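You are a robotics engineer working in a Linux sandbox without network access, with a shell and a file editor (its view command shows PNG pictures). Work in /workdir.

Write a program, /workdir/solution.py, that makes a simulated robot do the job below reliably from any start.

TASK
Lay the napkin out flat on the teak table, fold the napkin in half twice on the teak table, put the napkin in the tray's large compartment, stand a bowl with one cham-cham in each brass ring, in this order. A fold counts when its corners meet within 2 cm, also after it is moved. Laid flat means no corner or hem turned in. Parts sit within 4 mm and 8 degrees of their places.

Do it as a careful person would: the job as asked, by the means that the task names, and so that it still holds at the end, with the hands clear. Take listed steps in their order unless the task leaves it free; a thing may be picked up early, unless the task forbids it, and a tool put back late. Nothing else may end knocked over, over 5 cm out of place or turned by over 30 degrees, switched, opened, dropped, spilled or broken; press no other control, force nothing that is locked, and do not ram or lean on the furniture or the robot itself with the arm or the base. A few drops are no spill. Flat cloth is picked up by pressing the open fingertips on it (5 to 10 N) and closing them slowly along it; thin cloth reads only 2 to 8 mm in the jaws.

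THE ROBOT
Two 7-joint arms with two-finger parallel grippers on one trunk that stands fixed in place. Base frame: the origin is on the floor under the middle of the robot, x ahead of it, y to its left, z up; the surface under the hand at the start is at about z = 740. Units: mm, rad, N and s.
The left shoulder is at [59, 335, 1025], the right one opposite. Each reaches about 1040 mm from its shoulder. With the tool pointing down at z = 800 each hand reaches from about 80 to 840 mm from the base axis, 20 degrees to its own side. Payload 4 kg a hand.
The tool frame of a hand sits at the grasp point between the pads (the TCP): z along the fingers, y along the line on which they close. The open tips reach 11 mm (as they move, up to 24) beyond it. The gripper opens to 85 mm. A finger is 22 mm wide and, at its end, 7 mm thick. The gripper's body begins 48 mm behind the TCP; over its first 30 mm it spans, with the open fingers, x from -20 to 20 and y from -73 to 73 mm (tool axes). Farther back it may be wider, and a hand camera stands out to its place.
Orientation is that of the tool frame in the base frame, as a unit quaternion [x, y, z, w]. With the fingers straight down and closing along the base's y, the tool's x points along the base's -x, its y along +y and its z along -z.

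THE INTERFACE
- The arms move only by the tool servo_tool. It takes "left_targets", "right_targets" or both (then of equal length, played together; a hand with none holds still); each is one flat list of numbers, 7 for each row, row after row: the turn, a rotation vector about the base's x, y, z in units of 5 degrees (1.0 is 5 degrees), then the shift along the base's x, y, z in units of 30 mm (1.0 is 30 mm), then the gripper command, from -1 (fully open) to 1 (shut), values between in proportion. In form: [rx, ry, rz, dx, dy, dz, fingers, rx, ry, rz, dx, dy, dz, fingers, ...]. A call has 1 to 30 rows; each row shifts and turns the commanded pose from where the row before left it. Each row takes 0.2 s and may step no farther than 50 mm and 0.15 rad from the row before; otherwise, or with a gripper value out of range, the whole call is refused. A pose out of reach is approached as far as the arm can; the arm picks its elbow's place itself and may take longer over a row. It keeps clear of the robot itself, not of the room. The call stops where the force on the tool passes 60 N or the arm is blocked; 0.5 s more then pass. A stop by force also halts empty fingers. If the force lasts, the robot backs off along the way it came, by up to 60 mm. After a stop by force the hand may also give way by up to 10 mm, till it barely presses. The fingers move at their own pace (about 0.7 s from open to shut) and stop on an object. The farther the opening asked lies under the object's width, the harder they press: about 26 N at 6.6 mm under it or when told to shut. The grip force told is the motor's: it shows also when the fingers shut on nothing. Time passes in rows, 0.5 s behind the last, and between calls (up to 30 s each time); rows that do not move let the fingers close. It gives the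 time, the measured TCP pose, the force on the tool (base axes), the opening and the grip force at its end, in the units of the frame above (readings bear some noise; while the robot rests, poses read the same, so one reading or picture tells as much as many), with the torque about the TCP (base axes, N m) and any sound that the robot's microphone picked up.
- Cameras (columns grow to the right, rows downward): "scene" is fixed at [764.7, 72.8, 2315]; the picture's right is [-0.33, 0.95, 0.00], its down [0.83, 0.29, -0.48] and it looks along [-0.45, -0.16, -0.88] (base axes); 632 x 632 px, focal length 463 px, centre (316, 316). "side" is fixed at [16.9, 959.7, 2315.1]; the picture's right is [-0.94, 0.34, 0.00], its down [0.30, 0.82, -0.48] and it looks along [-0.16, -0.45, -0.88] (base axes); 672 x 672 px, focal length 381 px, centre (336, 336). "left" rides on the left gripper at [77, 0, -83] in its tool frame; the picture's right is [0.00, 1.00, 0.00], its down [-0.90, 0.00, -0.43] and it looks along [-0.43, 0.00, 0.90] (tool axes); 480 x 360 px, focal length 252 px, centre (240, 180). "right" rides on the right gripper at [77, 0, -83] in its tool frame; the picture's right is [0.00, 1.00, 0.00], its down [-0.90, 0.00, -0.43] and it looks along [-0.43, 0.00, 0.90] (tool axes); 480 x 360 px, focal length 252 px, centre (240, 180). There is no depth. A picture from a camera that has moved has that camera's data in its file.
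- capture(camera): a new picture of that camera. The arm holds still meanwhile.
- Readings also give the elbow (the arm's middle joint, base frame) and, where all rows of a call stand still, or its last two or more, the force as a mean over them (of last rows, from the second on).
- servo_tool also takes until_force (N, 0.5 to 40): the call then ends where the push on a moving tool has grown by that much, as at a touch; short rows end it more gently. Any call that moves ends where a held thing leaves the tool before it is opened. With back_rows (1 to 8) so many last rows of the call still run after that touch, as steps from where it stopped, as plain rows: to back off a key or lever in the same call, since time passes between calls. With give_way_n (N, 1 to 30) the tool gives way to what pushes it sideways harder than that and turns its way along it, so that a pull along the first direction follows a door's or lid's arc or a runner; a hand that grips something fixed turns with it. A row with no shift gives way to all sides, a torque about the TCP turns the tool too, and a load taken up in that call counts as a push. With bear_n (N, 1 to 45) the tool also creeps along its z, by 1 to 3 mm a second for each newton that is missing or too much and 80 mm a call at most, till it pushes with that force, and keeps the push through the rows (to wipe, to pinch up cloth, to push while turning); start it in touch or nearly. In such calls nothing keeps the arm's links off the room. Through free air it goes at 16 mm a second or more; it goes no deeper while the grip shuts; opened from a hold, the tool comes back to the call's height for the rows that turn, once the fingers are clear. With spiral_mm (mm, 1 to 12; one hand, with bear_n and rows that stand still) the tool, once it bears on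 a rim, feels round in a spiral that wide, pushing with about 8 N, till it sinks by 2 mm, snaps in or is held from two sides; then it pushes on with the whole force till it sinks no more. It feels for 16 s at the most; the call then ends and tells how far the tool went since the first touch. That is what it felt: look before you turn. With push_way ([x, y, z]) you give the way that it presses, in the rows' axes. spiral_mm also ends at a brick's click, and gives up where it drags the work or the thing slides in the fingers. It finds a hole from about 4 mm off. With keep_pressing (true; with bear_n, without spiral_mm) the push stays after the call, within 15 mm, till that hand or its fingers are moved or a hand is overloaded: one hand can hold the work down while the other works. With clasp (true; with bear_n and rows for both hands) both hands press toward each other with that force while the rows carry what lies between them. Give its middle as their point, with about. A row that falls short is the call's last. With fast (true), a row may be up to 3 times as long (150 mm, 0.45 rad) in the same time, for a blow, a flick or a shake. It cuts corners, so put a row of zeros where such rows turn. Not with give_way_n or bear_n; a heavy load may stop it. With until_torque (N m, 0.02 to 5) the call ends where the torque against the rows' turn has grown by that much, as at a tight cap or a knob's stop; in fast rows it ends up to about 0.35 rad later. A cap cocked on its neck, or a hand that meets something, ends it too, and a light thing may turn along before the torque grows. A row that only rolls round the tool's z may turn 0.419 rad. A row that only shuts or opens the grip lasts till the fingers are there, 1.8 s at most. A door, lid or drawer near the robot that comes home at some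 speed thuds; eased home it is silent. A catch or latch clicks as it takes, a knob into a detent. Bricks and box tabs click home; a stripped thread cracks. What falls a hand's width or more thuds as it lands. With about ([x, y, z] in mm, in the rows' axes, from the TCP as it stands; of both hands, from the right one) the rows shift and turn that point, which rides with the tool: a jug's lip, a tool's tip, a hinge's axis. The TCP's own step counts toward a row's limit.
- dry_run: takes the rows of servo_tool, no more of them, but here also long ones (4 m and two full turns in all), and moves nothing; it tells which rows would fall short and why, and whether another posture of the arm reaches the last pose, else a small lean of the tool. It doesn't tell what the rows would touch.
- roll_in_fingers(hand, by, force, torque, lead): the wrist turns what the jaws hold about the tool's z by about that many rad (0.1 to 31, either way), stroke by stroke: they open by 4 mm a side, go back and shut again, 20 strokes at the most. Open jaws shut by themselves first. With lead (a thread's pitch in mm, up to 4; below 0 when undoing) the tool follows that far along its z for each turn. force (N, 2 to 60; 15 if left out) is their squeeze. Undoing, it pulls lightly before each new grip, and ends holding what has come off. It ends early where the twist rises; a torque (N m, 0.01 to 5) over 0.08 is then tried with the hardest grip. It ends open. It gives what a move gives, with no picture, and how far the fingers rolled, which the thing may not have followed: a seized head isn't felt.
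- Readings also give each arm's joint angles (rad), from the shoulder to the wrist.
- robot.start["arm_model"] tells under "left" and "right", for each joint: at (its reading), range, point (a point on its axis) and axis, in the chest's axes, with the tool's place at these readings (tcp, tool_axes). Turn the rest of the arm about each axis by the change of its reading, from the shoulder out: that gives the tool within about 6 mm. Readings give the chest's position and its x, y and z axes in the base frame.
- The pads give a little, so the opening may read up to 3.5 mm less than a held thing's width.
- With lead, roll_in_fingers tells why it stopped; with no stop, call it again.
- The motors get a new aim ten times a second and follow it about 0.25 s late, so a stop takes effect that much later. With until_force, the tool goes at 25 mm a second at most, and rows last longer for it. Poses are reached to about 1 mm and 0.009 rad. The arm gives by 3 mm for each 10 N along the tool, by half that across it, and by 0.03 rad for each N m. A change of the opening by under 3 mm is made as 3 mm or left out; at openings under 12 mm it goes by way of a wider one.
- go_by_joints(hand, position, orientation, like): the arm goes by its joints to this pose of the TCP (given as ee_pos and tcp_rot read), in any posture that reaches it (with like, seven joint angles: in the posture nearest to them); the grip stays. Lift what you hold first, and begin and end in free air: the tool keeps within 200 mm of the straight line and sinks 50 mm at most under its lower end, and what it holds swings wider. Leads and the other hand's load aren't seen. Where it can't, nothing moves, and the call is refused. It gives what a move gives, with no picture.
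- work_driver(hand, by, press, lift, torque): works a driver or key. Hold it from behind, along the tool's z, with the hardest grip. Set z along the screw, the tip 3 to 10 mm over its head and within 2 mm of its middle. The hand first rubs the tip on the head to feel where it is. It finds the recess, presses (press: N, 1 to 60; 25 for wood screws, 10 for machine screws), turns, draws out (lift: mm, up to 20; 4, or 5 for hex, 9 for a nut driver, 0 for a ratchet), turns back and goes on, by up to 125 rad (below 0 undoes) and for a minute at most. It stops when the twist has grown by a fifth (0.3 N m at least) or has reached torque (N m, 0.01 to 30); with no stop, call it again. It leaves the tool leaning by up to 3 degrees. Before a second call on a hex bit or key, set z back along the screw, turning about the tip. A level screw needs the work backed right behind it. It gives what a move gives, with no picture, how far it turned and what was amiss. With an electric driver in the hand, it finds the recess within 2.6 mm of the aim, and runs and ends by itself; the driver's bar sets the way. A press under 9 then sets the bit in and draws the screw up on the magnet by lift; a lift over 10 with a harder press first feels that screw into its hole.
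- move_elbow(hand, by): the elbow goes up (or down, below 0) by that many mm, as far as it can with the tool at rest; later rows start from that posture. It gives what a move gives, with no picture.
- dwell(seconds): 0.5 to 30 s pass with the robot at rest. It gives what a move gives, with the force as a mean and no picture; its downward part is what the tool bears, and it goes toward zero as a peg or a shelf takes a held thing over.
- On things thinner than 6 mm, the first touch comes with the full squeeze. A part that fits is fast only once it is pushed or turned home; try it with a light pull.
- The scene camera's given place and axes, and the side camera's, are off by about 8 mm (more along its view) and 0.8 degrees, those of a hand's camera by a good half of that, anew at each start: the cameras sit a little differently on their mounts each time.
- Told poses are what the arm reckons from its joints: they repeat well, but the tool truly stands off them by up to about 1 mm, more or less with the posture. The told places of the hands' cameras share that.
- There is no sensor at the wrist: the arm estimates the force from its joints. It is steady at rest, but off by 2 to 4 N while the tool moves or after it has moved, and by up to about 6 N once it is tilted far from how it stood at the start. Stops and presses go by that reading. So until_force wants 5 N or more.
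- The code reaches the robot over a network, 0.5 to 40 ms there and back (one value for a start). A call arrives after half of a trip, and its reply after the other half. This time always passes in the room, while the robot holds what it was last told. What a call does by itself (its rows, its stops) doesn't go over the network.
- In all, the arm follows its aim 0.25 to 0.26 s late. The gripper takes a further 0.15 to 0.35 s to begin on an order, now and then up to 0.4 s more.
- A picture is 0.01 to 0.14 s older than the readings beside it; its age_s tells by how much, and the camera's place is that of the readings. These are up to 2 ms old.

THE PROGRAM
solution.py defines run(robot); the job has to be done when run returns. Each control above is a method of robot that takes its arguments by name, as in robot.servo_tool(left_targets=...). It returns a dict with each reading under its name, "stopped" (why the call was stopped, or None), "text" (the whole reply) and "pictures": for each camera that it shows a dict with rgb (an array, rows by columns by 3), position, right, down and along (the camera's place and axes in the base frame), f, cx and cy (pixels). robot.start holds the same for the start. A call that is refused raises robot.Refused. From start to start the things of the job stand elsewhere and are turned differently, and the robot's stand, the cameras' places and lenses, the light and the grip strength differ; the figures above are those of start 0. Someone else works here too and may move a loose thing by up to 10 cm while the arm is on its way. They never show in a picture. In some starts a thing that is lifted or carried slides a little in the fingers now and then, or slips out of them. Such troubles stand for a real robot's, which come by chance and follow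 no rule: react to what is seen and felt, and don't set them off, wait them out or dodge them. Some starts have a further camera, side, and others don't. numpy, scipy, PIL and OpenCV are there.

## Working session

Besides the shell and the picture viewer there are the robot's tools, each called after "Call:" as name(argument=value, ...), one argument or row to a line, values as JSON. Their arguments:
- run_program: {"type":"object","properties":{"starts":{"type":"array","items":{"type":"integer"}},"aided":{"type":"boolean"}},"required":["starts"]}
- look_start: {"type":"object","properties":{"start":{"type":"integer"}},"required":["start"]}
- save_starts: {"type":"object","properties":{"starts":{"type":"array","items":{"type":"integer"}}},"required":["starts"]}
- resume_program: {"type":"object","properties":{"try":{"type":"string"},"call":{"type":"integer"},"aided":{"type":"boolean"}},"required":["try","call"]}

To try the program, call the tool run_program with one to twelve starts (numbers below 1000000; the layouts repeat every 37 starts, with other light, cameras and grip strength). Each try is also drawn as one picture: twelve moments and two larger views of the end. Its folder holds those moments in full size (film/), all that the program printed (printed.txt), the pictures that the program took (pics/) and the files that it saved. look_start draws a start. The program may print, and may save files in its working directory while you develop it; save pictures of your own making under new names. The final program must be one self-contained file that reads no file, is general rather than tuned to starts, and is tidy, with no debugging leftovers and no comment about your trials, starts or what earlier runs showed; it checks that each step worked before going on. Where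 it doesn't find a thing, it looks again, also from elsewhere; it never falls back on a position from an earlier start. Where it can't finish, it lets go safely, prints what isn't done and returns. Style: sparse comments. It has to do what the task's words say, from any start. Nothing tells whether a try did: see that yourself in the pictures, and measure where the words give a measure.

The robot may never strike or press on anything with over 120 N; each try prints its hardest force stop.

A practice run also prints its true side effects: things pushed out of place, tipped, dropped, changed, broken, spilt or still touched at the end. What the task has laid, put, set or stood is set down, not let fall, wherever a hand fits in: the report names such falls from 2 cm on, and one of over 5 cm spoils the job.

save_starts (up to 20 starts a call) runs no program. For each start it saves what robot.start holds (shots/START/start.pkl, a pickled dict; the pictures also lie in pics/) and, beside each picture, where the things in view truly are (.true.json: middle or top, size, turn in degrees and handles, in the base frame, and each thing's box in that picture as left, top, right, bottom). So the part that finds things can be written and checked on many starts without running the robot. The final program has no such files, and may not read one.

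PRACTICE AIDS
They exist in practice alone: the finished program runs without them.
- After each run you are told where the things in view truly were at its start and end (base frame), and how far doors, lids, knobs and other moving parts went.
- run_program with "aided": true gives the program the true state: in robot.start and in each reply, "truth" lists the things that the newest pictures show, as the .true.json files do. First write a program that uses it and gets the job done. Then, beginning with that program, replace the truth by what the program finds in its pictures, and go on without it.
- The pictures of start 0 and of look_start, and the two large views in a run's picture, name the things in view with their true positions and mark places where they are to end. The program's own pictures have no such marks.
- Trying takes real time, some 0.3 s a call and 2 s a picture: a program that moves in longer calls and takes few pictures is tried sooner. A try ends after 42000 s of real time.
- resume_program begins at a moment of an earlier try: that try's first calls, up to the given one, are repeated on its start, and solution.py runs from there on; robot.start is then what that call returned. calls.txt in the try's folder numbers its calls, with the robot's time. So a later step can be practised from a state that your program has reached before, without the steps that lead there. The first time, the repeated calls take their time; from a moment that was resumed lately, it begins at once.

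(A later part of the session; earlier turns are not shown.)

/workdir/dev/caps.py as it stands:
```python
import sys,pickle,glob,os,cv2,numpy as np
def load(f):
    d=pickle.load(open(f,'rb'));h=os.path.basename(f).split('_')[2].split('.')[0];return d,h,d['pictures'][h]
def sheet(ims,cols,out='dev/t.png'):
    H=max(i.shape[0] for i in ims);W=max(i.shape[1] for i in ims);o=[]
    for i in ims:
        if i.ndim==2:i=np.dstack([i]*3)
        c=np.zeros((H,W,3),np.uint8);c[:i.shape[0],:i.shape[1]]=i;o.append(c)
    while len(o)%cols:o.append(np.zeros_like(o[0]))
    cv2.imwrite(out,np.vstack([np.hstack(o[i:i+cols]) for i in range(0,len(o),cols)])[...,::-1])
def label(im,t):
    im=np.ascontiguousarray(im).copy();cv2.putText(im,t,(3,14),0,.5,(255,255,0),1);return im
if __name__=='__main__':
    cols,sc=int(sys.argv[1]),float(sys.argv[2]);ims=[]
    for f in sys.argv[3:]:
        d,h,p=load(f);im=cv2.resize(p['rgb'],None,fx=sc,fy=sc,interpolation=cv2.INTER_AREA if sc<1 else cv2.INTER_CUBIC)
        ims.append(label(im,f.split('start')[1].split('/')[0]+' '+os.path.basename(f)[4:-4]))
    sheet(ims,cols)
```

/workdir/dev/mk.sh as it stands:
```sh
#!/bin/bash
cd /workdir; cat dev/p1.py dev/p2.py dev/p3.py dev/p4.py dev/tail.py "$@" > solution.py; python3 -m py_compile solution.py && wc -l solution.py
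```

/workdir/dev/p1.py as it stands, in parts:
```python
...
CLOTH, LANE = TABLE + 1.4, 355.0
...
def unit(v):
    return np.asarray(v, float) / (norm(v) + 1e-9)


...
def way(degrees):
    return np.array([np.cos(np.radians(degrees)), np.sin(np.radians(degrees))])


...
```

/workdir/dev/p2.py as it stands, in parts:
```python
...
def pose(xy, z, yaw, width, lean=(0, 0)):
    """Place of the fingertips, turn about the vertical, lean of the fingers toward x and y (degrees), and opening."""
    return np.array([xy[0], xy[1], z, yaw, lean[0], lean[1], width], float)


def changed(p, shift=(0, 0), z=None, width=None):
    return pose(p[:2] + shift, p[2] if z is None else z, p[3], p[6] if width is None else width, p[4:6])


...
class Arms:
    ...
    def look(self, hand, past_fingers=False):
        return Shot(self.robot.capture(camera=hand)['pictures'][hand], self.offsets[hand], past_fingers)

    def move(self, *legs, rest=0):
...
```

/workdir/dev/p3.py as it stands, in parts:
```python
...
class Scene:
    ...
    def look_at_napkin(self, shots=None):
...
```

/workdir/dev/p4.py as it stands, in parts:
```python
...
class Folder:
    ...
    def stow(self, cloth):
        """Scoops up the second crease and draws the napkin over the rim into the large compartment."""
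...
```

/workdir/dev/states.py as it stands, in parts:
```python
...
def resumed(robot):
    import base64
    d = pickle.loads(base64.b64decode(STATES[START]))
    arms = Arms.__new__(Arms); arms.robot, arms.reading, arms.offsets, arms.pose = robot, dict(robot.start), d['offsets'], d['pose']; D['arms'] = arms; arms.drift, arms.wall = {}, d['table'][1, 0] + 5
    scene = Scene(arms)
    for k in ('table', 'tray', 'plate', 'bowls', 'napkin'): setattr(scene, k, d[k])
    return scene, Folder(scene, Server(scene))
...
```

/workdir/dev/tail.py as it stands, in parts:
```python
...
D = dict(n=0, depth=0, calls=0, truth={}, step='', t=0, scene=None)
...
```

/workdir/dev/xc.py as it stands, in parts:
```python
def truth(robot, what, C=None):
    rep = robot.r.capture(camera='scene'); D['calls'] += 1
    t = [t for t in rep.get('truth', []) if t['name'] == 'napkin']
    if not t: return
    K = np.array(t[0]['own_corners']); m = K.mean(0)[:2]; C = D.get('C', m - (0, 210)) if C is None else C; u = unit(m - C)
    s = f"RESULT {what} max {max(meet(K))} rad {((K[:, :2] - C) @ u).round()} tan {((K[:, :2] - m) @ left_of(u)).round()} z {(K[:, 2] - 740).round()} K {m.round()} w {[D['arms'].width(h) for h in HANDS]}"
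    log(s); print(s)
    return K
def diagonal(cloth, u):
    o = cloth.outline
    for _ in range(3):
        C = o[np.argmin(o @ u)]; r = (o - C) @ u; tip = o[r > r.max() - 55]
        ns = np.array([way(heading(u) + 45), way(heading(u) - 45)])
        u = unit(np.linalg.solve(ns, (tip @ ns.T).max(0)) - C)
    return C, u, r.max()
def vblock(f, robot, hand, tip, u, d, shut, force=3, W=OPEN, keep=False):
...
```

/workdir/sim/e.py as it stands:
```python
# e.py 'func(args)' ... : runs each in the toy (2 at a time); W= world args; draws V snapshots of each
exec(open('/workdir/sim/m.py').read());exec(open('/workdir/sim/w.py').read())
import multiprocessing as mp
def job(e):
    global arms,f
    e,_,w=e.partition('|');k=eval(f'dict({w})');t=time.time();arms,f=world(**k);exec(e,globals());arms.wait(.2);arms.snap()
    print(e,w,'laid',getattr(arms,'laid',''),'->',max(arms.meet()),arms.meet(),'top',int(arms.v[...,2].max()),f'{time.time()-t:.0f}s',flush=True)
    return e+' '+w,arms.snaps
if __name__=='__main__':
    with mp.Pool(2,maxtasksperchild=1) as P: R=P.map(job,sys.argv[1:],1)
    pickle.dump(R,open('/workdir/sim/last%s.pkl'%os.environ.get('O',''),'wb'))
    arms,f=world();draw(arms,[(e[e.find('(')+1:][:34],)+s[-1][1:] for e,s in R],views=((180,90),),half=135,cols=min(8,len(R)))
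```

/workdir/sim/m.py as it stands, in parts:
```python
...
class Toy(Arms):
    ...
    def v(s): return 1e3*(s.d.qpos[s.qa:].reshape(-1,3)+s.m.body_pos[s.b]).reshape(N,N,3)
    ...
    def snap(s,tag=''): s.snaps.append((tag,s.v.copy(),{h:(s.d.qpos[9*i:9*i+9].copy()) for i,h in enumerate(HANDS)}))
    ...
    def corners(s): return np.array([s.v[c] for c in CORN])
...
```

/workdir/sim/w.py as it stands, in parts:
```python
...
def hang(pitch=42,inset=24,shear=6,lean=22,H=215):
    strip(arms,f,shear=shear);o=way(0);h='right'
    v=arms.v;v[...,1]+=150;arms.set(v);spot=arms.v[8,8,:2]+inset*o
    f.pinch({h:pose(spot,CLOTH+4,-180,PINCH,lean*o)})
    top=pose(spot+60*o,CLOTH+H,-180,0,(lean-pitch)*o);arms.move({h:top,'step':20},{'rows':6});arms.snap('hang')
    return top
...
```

View /workdir/dev/t.png

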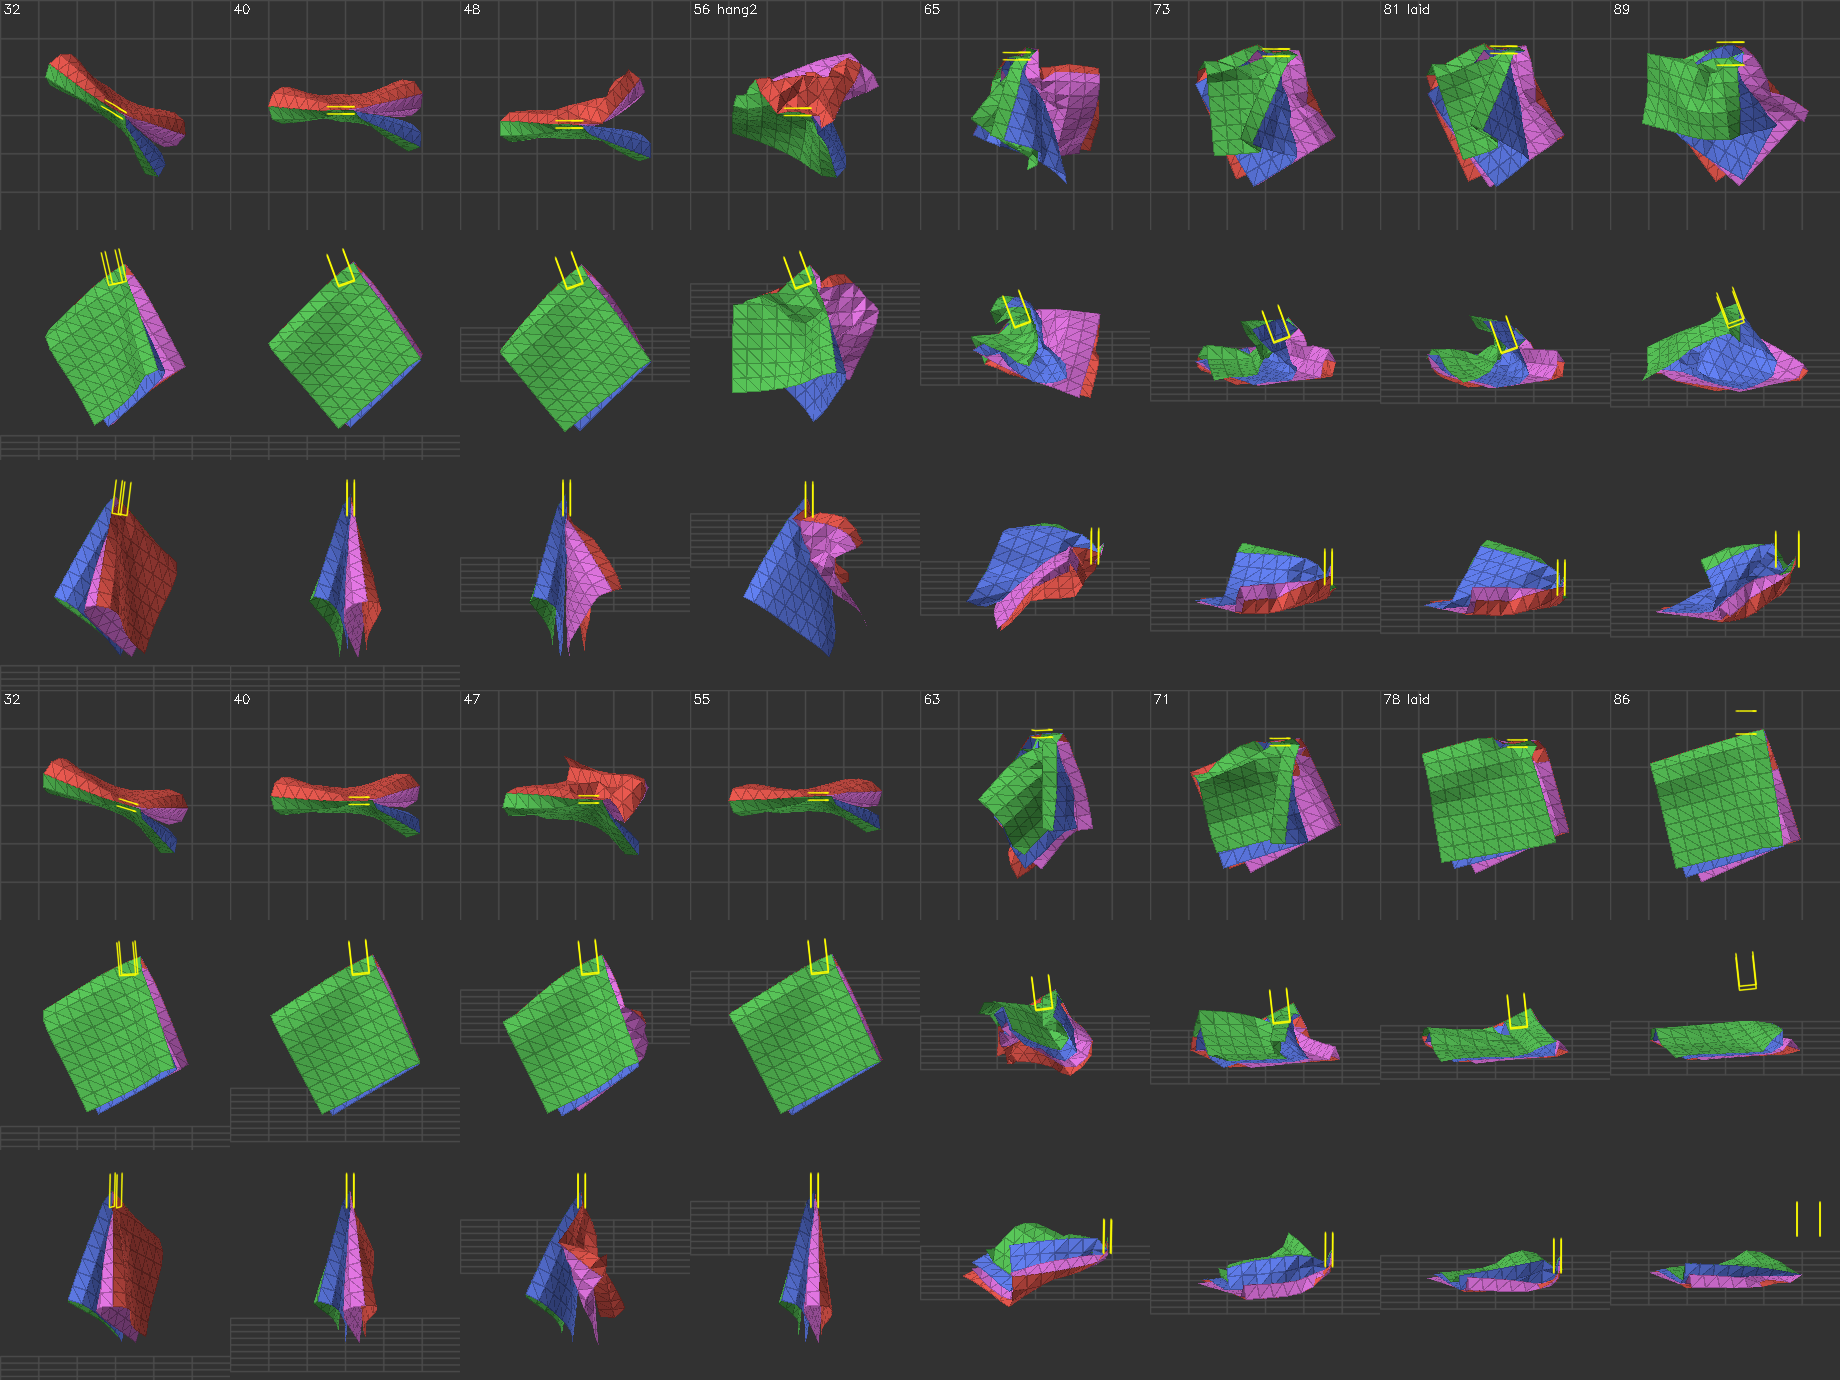

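```bash
cd /workdir
cat > dev/x17.py <<'E'
def trial(robot):
    scene, f = resumed(robot); arms = f.arms; hand = 'right'
    for n, (d, H) in enumerate(((30, 130), (26, 130))):
        cloth = scene.look_at_napkin(); C, u, R = diagonal(cloth, way(90)); D['C'] = C
        tip = C + (R - 6) * u
        p = changed(vblock(f, robot, hand, tip, u, d, 0, keep=True), width=0)
        arms.move({hand: changed(p, -25 * u, p[2] + 70), 'step': 12}, {hand: changed(p, -50 * u, p[2] + H), 'step': 14}, rest=2); truth(robot, 'lifted'); arms.look('left')
        q = changed(p, 15 * u, p[2] + 3)
        arms.move({hand: changed(p, -15 * u, p[2] + 60), 'step': 14}, {hand: changed(p, 0 * u, p[2] + 12), 'step': 12}, {hand: q, 'step': 8}); truth(robot, 'down')
        arms.move({hand: changed(q, width=70), 'rows': 6}, {}, {hand: changed(q, z=p[2] + 40, width=70)}); truth(robot, 'released')
        D['last'] = 'squ grip'
    cloth = scene.look_at_napkin()
    f.stow(cloth); cloth = scene.look_at_napkin(); D['C'] = cloth.outline[np.argmin(cloth.outline @ way(45))]; truth(robot, 'stowed')
E
dev/mk.sh dev/states.py dev/xc.py dev/x17.py; grep -h RESULT runs/05[567]*/log.txt | cut -c1-200
```

```text
1486 solution.py
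RESULT hung [[40, 30, 38], [59, 59, 53], [61, 57, 43], [37, 43, 42]] [85.3, 2.8]
RESULT laid [[72, 147, 0], [101, 153, 0], [93, 162, 0], [62, 160, 0]] [85.3, 2.8]
RESULT hung [[7, -1, 17], [3, 22, 25], [-8, 21, 18], [-3, 1, 17]] [85.3, 2.4]
RESULT laid [[12, 174, 0], [15, 179, 3], [5, 184, 1], [4, 179, 0]] [85.3, 2.8]
RESULT hung [[35, -4, 27], [8, 21, 39], [4, 20, 34], [23, 2, 29]] [85.3, 2.8]
RESULT laid [[51, 162, 0], [28, 166, 2], [22, 169, 0], [36, 166, 2]] [85.3, 2.8]
```

Call:
resume_program(
  try="058_start562",
  call=84,
  aided=true,
)

```text
start 562: the program ran to its end; ended at 257 s after 53 calls; force stops 0; side effects: none; picture: runs/060_start562/film.png
truly, at the start (base frame, mm): napkin middle [377.0, -29.0, 766.0], its own corners [[459.0, -96.0, 741.0], [426.0, 4.0, 741.0], [397.0, 89.0, 746.0], [271.0, -101.0, 741.0]], 27% lying open; teak table top [483.0, 8.0, 740.0], turned 90.0 degrees; tray's large compartment top [434.0, -300.0, 744.0], turned 90.0 degrees; steel katori bowl middle [255.0, 422.0, 754.0], turned -137.0 degrees; coconut cham-cham middle [427.0, 290.0, 755.0], turned 157.0 degrees; steel katori bowl middle [242.0, 170.0, 754.0], turned 152.0 degrees; coconut cham-cham middle [405.0, 239.0, 755.0], turned 157.0 degrees; sweets plate middle [416.0, 265.0, 748.0], turned 67.0 degrees; chrome bezel middle [515.0, 572.0, 743.0], turned -90.0 degrees; stove knob middle [605.0, 575.0, 751.0], turned -55.0 degrees; teal tray middle [383.0, -300.0, 749.0], turned -90.0 degrees; large brass crown middle [405.0, 605.0, 747.0], turned -90.0 degrees; blue spill dish middle [552.0, 700.0, 747.0], turned -90.0 degrees
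truly, at the end (base frame, mm): napkin middle [454.0, -320.0, 755.0], its own corners [[476.0, -230.0, 750.0], [497.0, -241.0, 748.0], [484.0, -232.0, 753.0], [469.0, -236.0, 748.0]], 18% lying open; teak table top [483.0, 8.0, 740.0], turned 90.0 degrees; tray's large compartment top [434.0, -300.0, 744.0], turned 90.0 degrees; steel katori bowl middle [255.0, 422.0, 754.0], turned -137.0 degrees; coconut cham-cham middle [427.0, 290.0, 755.0], turned 157.0 degrees; steel katori bowl middle [348.0, 385.0, 754.0], turned 153.0 degrees; coconut cham-cham middle [405.0, 239.0, 755.0], turned 157.0 degrees; teal tray middle [383.0, -300.0, 749.0], turned -90.0 degrees
RESULT   shut d30 to 0 max 31 rad [201. 202. 215. 203.] tan [ 0. -1. -1.  1.] z [ 2. 15. 28.  0.] K [394.  50.] w [85.2, 3.3]
RESULT lifted max 31 rad [151. 153. 165. 153.] tan [ 0. -1. -1.  1.] z [130. 143. 156. 128.] K [390.   0.] w [85.2, 3.3]
RESULT down max 31 rad [216. 217. 230. 218.] tan [ 1. -0. -1.  1.] z [ 3. 16. 29.  1.] K [394.  65.] w [85.2, 3.3]
RESULT released max 27 rad [214. 232. 240. 218.] tan [-5. -6.  4.  7.] z [ 6.  7. 10.  1.] K [384.  71.] w [85.2, 70.8]
RESULT   shut d26 to 0 max 33 rad [174. 194. 202. 172.] tan [ 1. -0. -0.  0.] z [ 6. 15. 15.  0.] K [381.  70.] w [85.2, 3.3]
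RESULT lifted max 33 rad [124. 144. 151. 121.] tan [-0. -1.  0.  1.] z [134. 143. 143. 128.] K [374.  20.] w [85.2, 3.3]
RESULT down max 32 rad [188. 210. 216. 187.] tan [ 0. -0. -0.  0.] z [ 7. 16. 16.  2.] K [383.  85.] w [85.2, 3.3]
RESULT released max 37 rad [185. 208. 216. 182.] tan [-2. -3.  1.  4.] z [ 5.  5. 15.  0.] K [383.  82.] w [85.2, 70.8]
RESULT stowed max 28 rad [174. 176. 176. 165.] tan [  7. -16.  -1.  10.] z [10.  8. 13.  8.] K [ 482. -235.] w [85.2, 85.2]
```

```bash
cd /workdir; python3 dev/f2.py 4 380 '.*' 'runs/060*'
```

```text
(no output)
```

View /workdir/dev/t.png

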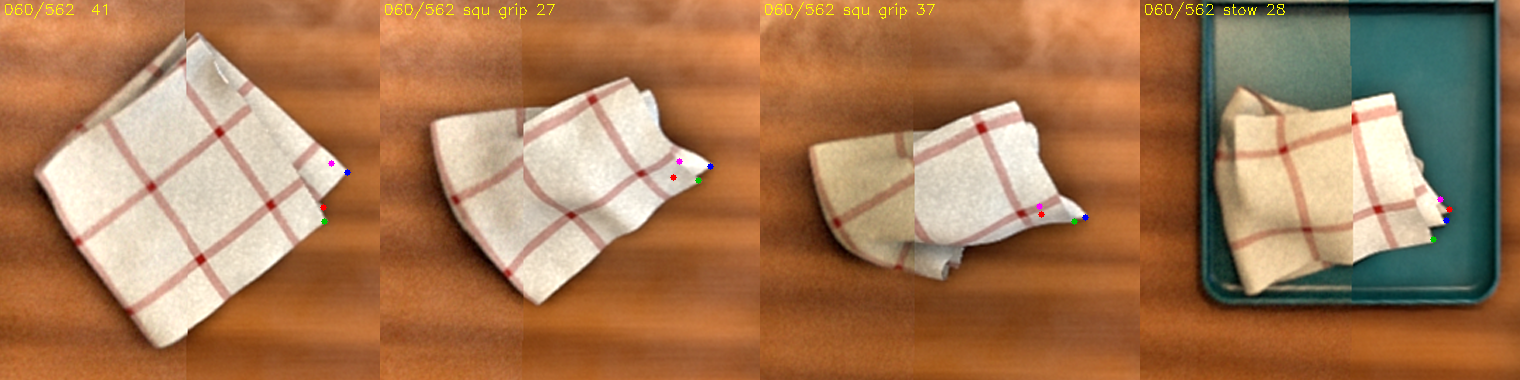

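```bash
cd /workdir
ls runs | tr '\n' ' '; echo; for r in runs/049* runs/05[0-4]*; do echo $r; grep -h 'RESULT' $r/log.txt | cut -c1-150; done; sed -n '/^def trial/,$p' runs/051*/solution.py
```

```text
003_start0 004_start0 004_start37 006_start0 006_start111 006_start148 006_start185 006_start222 006_start259 006_start296 006_start333 006_start37 006_start370 006_start407 006_start74 007_start0 007_start111 007_start185 007_start37 008_start0 009_start0 009_start111 009_start148 009_start185 009_start37 009_start74 010_start148 011_start148 012_start148 013_start148 014_start148 015_start148 016_start1 016_start11 016_start13 016_start2 016_start21 016_start22 016_start23 016_start25 016_start3 016_start33 016_start7 016_start9 017_start23 017_start37 018_start0 018_start11 018_start12 018_start13 018_start22 018_start7 019_start13 019_start2 019_start21 019_start25 019_start3 019_start39 019_start40 019_start44 019_start46 019_start58 019_start62 019_start7 020_start22 020_start27 020_start3 020_start50 020_start6 020_start8 021_start38 021_start41 021_start42 021_start43 021_start45 021_start47 021_start51 021_start54 021_start59 021_start64 021_start77 021_start87 022_start77 023_start77 024_start77 025_start77 026_start77 027_start77 028_start77 029_start59 030_start59 031_start59 032_start59 033_start445 033_start446 033_start449 033_start452 033_start453 033_start454 033_start457 033_start461 033_start465 033_start466 033_start469 033_start471 034_start446 035_start446 036_start446 037_start469 038_start469 039_start469 040_start469 041_start469 042_start466 043_start466 044_start466 045_start454 046_start454 047_start485 047_start486 047_start491 047_start495 047_start496 047_start497 047_start498 047_start499 047_start500 047_start501 047_start505 047_start507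 048_start522 048_start523 048_start526 048_start528 048_start531 048_start532 048_start535 048_start538 048_start539 048_start540 048_start541 048_start544 049_start522 050_start522 051_start522 052_start522 053_start522 054_start522 055_start522 056_start522 057_start522 058_start556 058_start557 058_start558 058_start561 058_start562 058_start564 058_start566 058_start567 058_start580 058_start582 058_start584 058_start585 059_start562 060_start562 
runs/049_start522
RESULT start [[518, -231, 741], [506, 81, 742], [502, 92, 741], [513, -226, 741]] [45.2, 61.6]
RESULT ridge [[488, -214, 741], [485, 69, 742], [480, 81, 741], [487, -211, 741]] [2.4, 61.6]
RESULT astride [[487, -212, 741], [484, 67, 742], [480, 79, 741], [487, -209, 741]] [2.4, 59.6]
RESULT closed [[496, -195, 742], [497, 38, 741], [493, 56, 741], [494, -194, 741]] [2.4, 3.2]
RESULT hung [[81, 3, 47], [65, 6, 57], [55, 2, 36], [68, 0, 40]] [2.4, 3.2]
RESULT laid [[101, 80, 0], [87, 93, 0], [78, 114, 0], [83, 100, 0]] [2.4, 3.2]
RESULT free [[101, 79, 0], [86, 92, 1], [76, 111, 1], [82, 99, 0]] [24.4, 23.9]
runs/050_start522
RESULT start [[518, -231, 741], [506, 81, 742], [502, 92, 741], [513, -226, 741]] [45.2, 45.2]
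RESULT ridge [[497, -224, 741], [493, 78, 742], [488, 89, 741], [497, -221, 741]] [2.4, 45.2]
RESULT closed [[522, -191, 741], [512, 48, 741], [506, 68, 741], [515, -194, 741]] [2.4, 2.8]
RESULT hung [[88, -19, 35], [81, 2, 41], [75, 6, 21], [72, -13, 19]] [2.4, 2.8]
RESULT laid [[88, 118, 0], [85, 115, 1], [81, 136, 1], [72, 135, 0]] [2.4, 2.8]
RESULT free [[88, 113, 0], [85, 111, 1], [81, 131, 1], [73, 130, 0]] [24.4, 23.9]
runs/051_start522
RESULT start [[518, -231, 741], [506, 81, 742], [502, 92, 741], [513, -226, 741]] [45.2, 70.4]
RESULT ridge [[487, -214, 741], [484, 69, 742], [479, 81, 741], [487, -211, 741]] [2.4, 70.4]
RESULT astride [[487, -214, 741], [484, 69, 742], [479, 81, 741], [487, -211, 741]] [2.4, 70.4]
RESULT closed [[495, -199, 742], [489, 58, 742], [484, 70, 741], [494, -197, 741]] [2.4, 12.5]
RESULT hung [[74, -17, 42], [71, -6, 44], [76, -8, 30], [79, -19, 43]] [2.4, 12.5]
RESULT laid [[75, 109, 0], [83, 119, 4], [84, 131, 0], [77, 118, 1]] [2.4, 12.5]
RESULT free [[75, 105, 0], [88, 99, 1], [86, 118, 2], [77, 114, 1]] [24.4, 24.4]
runs/052_start522
RESULT start [[518, -231, 741], [506, 81, 742], [502, 92, 741], [513, -226, 741]] [45.2, 70.4]
RESULT ridge [[483, -218, 741], [484, 73, 742], [478, 84, 741], [483, -214, 741]] [2.4, 70.4]
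RESULT closed [[486, -209, 742], [485, 69, 742], [479, 80, 741], [486, -206, 741]] [2.4, 40.0]
RESULT hung [[74, -42, 43], [55, -26, 42], [50, -30, 27], [75, -30, 41]] [2.4, 11.2]
RESULT laid [[89, 108, 0], [86, 114, 1], [64, 135, 0], [77, 115, 1]] [2.4, 11.2]
RESULT free [[89, 108, 0], [85, 116, 0], [63, 134, 0], [77, 114, 1]] [24.4, 24.4]
runs/053_start522
RESULT start [[518, -231, 741], [506, 81, 742], [502, 92, 741], [513, -226, 741]] [45.2, 70.4]
RESULT ridge [[482, -218, 741], [484, 75, 742], [478, 86, 741], [482, -215, 741]] [2.4, 70.4]
RESULT closed [[483, -215, 741], [484, 73, 742], [478, 85, 741], [483, -211, 741]] [2.4, 50.4]
RESULT hung [[-40, -19, 0], [15, 52, 0], [12, 56, 0], [-26, -3, 0]] [2.4, 4.8]
RESULT laid [[-33, 132, 0], [8, 178, 1], [1, 185, 0], [-11, 154, 0]] [2.4, 4.8]
RESULT free [[-33, 128, 0], [8, 173, 1], [2, 181, 0], [-10, 150, 0]] [24.4, 23.7]
runs/054_start522
RESULT start [[518, -231, 741], [506, 81, 742], [502, 92, 741], [513, -226, 741]] [46.3, 71.3]
RESULT ridge [[488, -216, 741], [482, 66, 743], [480, 78, 741], [488, -212, 741]] [2.8, 71.3]
RESULT closed [[496, -199, 742], [485, 55, 743], [484, 66, 741], [494, -196, 741]] [2.8, 11.6]
RESULT hung [[61, -31, 41], [55, 7, 45], [58, 5, 29], [68, -24, 40]] [2.8, 11.6]
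RESULT laid [[78, 110, 0], [76, 114, 3], [80, 129, 0], [74, 117, 0]] [2.8, 11.6]
RESULT free [[79, 105, 0], [82, 95, 3], [78, 124, 0], [75, 112, 0]] [23.9, 23.7]
def trial(robot):
    scene, f = resumed(robot); arms = scene.arms
    V = RUN - 49; D['tag'] = f' V{V}'
    cloth = scene.look_at_napkin()
    fold2(f, cloth, robot, **[dict(), dict(ridge=22, press=True, width=46, tilt=15), dict(ridge=50, above=12, width=70)][V])
    cloth = scene.look_at_napkin()
```

```bash
cd /workdir; python3 dev/f2.py 7 250 'second' 'runs/04[078]*' 'runs/041*' 'runs/039*' 'runs/05[0-4]*'
```

```text
(no output)
```

View /workdir/dev/t.png

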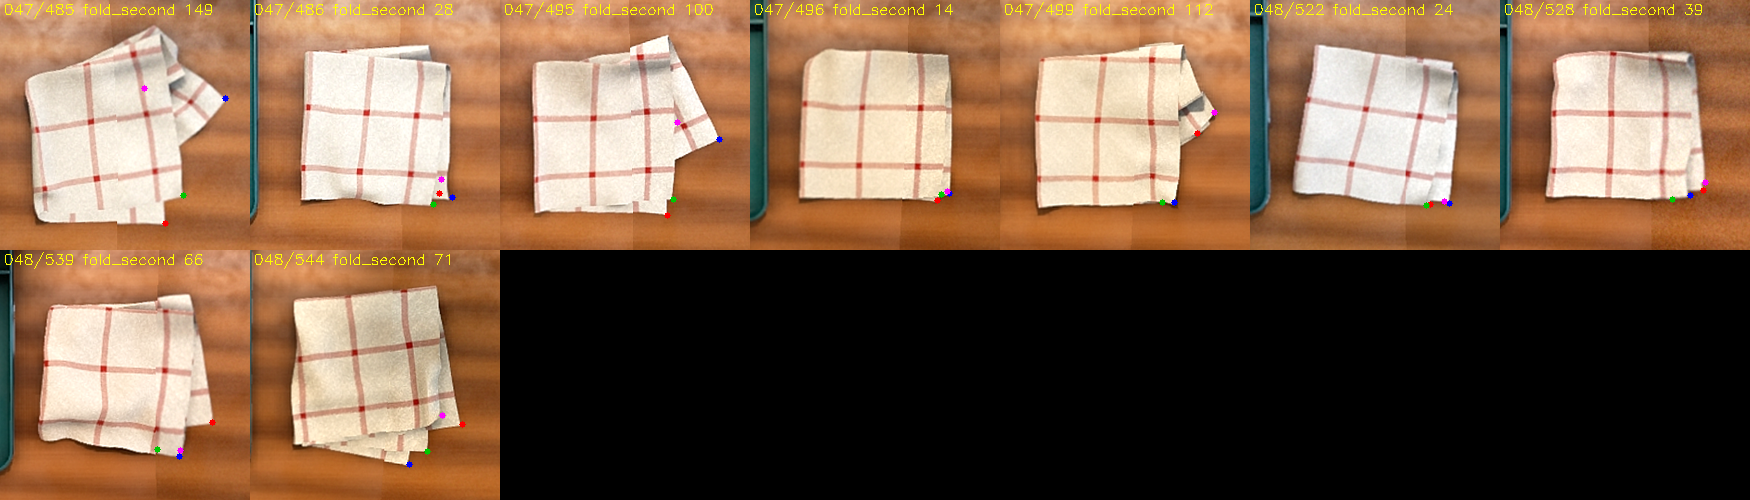

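```bash
cd /workdir
cat >> sim/w.py <<'E'
def rt(tag=''):
    K=arms.corners();C=arms.v[8,8];u=unit(K.mean(0)-C);e=(arms.v[0,8]+arms.v[16,8])/2-C;t=unit(e-u*(e@u));n=np.cross(u,t);k=K-K.mean(0)
    print(f'  {tag} rad',(k@u).round(),'tan',(k@t).round(),'nor',(k@n).round(),'fan %.0f'%((k@t)@(.5,.5,-.5,-.5)),flush=True);return (k@t)@(.5,.5,-.5,-.5)
def one2(pitch=42,inset=24,shear=6,lean=22,roll=0,brush=80,low=13,H=None):
    top=hang(pitch,inset,shear,lean,H=232);a=rt('hang');h='right';o=way(0);n=way(-90);H=H or 232-(arms.v[...,2].min()-CLOTH)-4
    def at(xy,z,r=0,w=0): return {h:pose(xy,CLOTH+z+4,-180,w,(lean-pitch)*o-r*roll*n)}
    xy=top[:2];end=xy+(.85*H+15+brush)*n
    curve=((0.85,H-20,0),(0.62,.72*H,.3),(0.42,.54*H,.55),(0.26,.33*H,.8),(0.15,.15*H,1))
    arms.move(at(xy,H+14),*(dict(at(end-(l*H+15)*n,z,r),step=22) for l,z,r in curve),dict(at(end-15*n,low,1),step=14),dict(at(end,low,1),step=9));arms.snap('laid');b=rt('laid')
    arms.move(dict(at(end+12*n,low,1,24),rows=2),{},dict(at(end+43*n,low+1,1,24),step=12),at(end+43*n,60,1,24));arms.laid='fan %.0f %.0f %.0f'%(a,b,rt('free'))
E
time python3 sim/e.py 'one2(inset=0,pitch=30)' 'one2(inset=0,pitch=45)' 'one2(inset=10,pitch=30)' 'one2(inset=24,pitch=30)' 'one2(inset=40,pitch=20)' 'one2(inset=0,pitch=15)' 'one2(inset=0,pitch=30)|flip=0' 'one2(inset=10,pitch=30)|flip=0' 'one2(inset=24,pitch=30)|flip=0' 'one2(inset=58,pitch=10)'
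```

```text
  hang rad [-2. -2.  2.  2.] tan [ 1.  2.  2. -6.] nor [ 19. -20. -12.  13.] fan 3
  hang rad [-1. -2.  1.  2.] tan [ 2.  5. -1. -6.] nor [ 21. -23.  -8.  10.] fan 7
  laid rad [ 2. -1. -1.  0.] tan [ 8.  3. -5. -6.] nor [ 1. -2. -0.  1.] fan 11
  laid rad [ 5. -2. -5.  3.] tan [  6.  16. -11. -11.] nor [-0. -2.  1.  1.] fan 22
  free rad [ 0. -3.  3.  0.] tan [ 3.  7. -1. -8.] nor [ 2. -2. -1.  1.] fan 9
  free rad [ 0. -3.  2.  1.] tan [  2.  15.  -5. -12.] nor [ 2. -2. -1.  1.] fan 17
one2(inset=0,pitch=30)  laid fan 3 11 9 -> 16 [7, 10, 8, 11, 5, 16] top 772 62s
one2(inset=0,pitch=45)  laid fan 7 22 17 -> 27 [14, 21, 7, 14, 8, 27] top 775 63s
  hang rad [-2. -1.  1.  1.] tan [ 3.  4. -1. -6.] nor [ 16. -19.  -9.  12.] fan 7
  hang rad [-1.  0. -0.  1.] tan [ 9.  5. -9. -6.] nor [ 18. -18.  -9.   9.] fan 14
  laid rad [-3.  3.  3. -3.] tan [ -9.  19.   7. -16.] nor [ 2. -3. -1.  2.] fan 10
  laid rad [-3.  4.  3. -4.] tan [-12.  13.  17. -19.] nor [ 3. -4. -3.  3.] fan 1
  free rad [ 3. -5. -1.  3.] tan [ -5.  17.   2. -13.] nor [ 2. -2. -1.  1.] fan 11
one2(inset=10,pitch=30)  laid fan 7 10 11 -> 31 [24, 15, 16, 8, 9, 31] top 769 71s
  free rad [-0. -2.  2.  0.] tan [ -4.  14.   3. -13.] nor [ 2. -2. -1.  1.] fan 9
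one2(inset=24,pitch=30)  laid fan 14 1 9 -> 27 [19, 11, 16, 8, 8, 27] top 769 73s
  hang rad [-2. -1.  1.  2.] tan [ 6.  0.  0. -7.] nor [ 14. -17.  -3.   6.] fan 6
  hang rad [ 0. -0. -1.  1.] tan [ 7.  4. -7. -3.] nor [ 17. -17. -10.  10.] fan 10
  laid rad [-11.  16.  16. -21.] tan [ -7.  22.  19. -34.] nor [ 3. -6. -4.  7.] fan 15
  laid rad [-1.  4.  3. -5.] tan [ 12.   5.   5. -22.] nor [-0. -3. -1.  4.] fan 17
  free rad [-0.  1.  4. -5.] tan [ -6.  23.  17. -34.] nor [ 1. -3. -2.  4.] fan 17
one2(inset=0,pitch=15)  laid fan 6 15 17 -> 58 [29, 7, 53, 29, 24, 58] top 768 52s
  free rad [-2.  1.  4. -3.] tan [  9.   7.   4. -20.] nor [ 1. -2. -1.  1.] fan 17
one2(inset=40,pitch=20)  laid fan 10 17 17 -> 30 [4, 5, 25, 30, 8, 29] top 767 62s
  hang rad [-2. -2.  2.  2.] tan [ 2.  2. -5.  1.] nor [ 20. -18. -12.  11.] fan 4
  hang rad [-1. -2.  1.  1.] tan [ 4.  4. -6. -2.] nor [ 20. -17. -12.   9.] fan 8
  laid rad [-14.  16.  12. -15.] tan [  9.   2. -12.   1.] nor [ 4. -2. -4.  2.] fan 11
  laid rad [-14.  16.  11. -13.] tan [ 21.  -4. -23.   7.] nor [ 3. -3. -2.  2.] fan 17
  free rad [-8.  7.  8. -7.] tan [ 13. -11. -11.  10.] nor [ 2. -2. -1.  1.] fan 2
one2(inset=0,pitch=30) flip=0 laid fan 4 11 2 -> 29 [28, 1, 26, 3, 29, 25] top 782 62s
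  free rad [-9. 10.  6. -8.] tan [ 17.  -6. -24.  14.] nor [ 1. -2.  1. -0.] fan 10
one2(inset=10,pitch=30) flip=0 laid fan 8 17 10 -> 43 [30, 19, 40, 4, 43, 27] top 786 65s
  hang rad [-0. -0.  0. -0.] tan [  0.  16.  -6. -10.] nor [ 18. -18.  -9.  10.] fan 16
  hang rad [-0. -1.  1.  0.] tan [ 5.  1. -2. -4.] nor [ 17. -22.  -8.  13.] fan 7
  laid rad [-2.  4.  2. -4.] tan [-18.  44.   1. -27.] nor [ 4. -8. -0.  5.] fan 27
  laid rad [-23.  25.  25. -26.] tan [ 75. -16. -11. -48.] nor [ 3. -6. -5.  7.] fan 59
  free rad [-2.  1.  4. -2.] tan [-12.  30.   4. -22.] nor [ 1. -2. -0.  1.] fan 18
one2(inset=24,pitch=30) flip=0 laid fan 16 27 18 -> 53 [43, 27, 26, 10, 17, 53] top 764 63s
  free rad [-19.  23.  24. -27.] tan [ 73. -16. -11. -46.] nor [-5. -6. -6. 17.] fan 57
one2(inset=58,pitch=10)  laid fan 7 59 57 -> 121 [99, 5, 66, 121, 95, 63] top 801 59s
real	5m21.660s
user	10m30.702s
sys	0m0.265s
```

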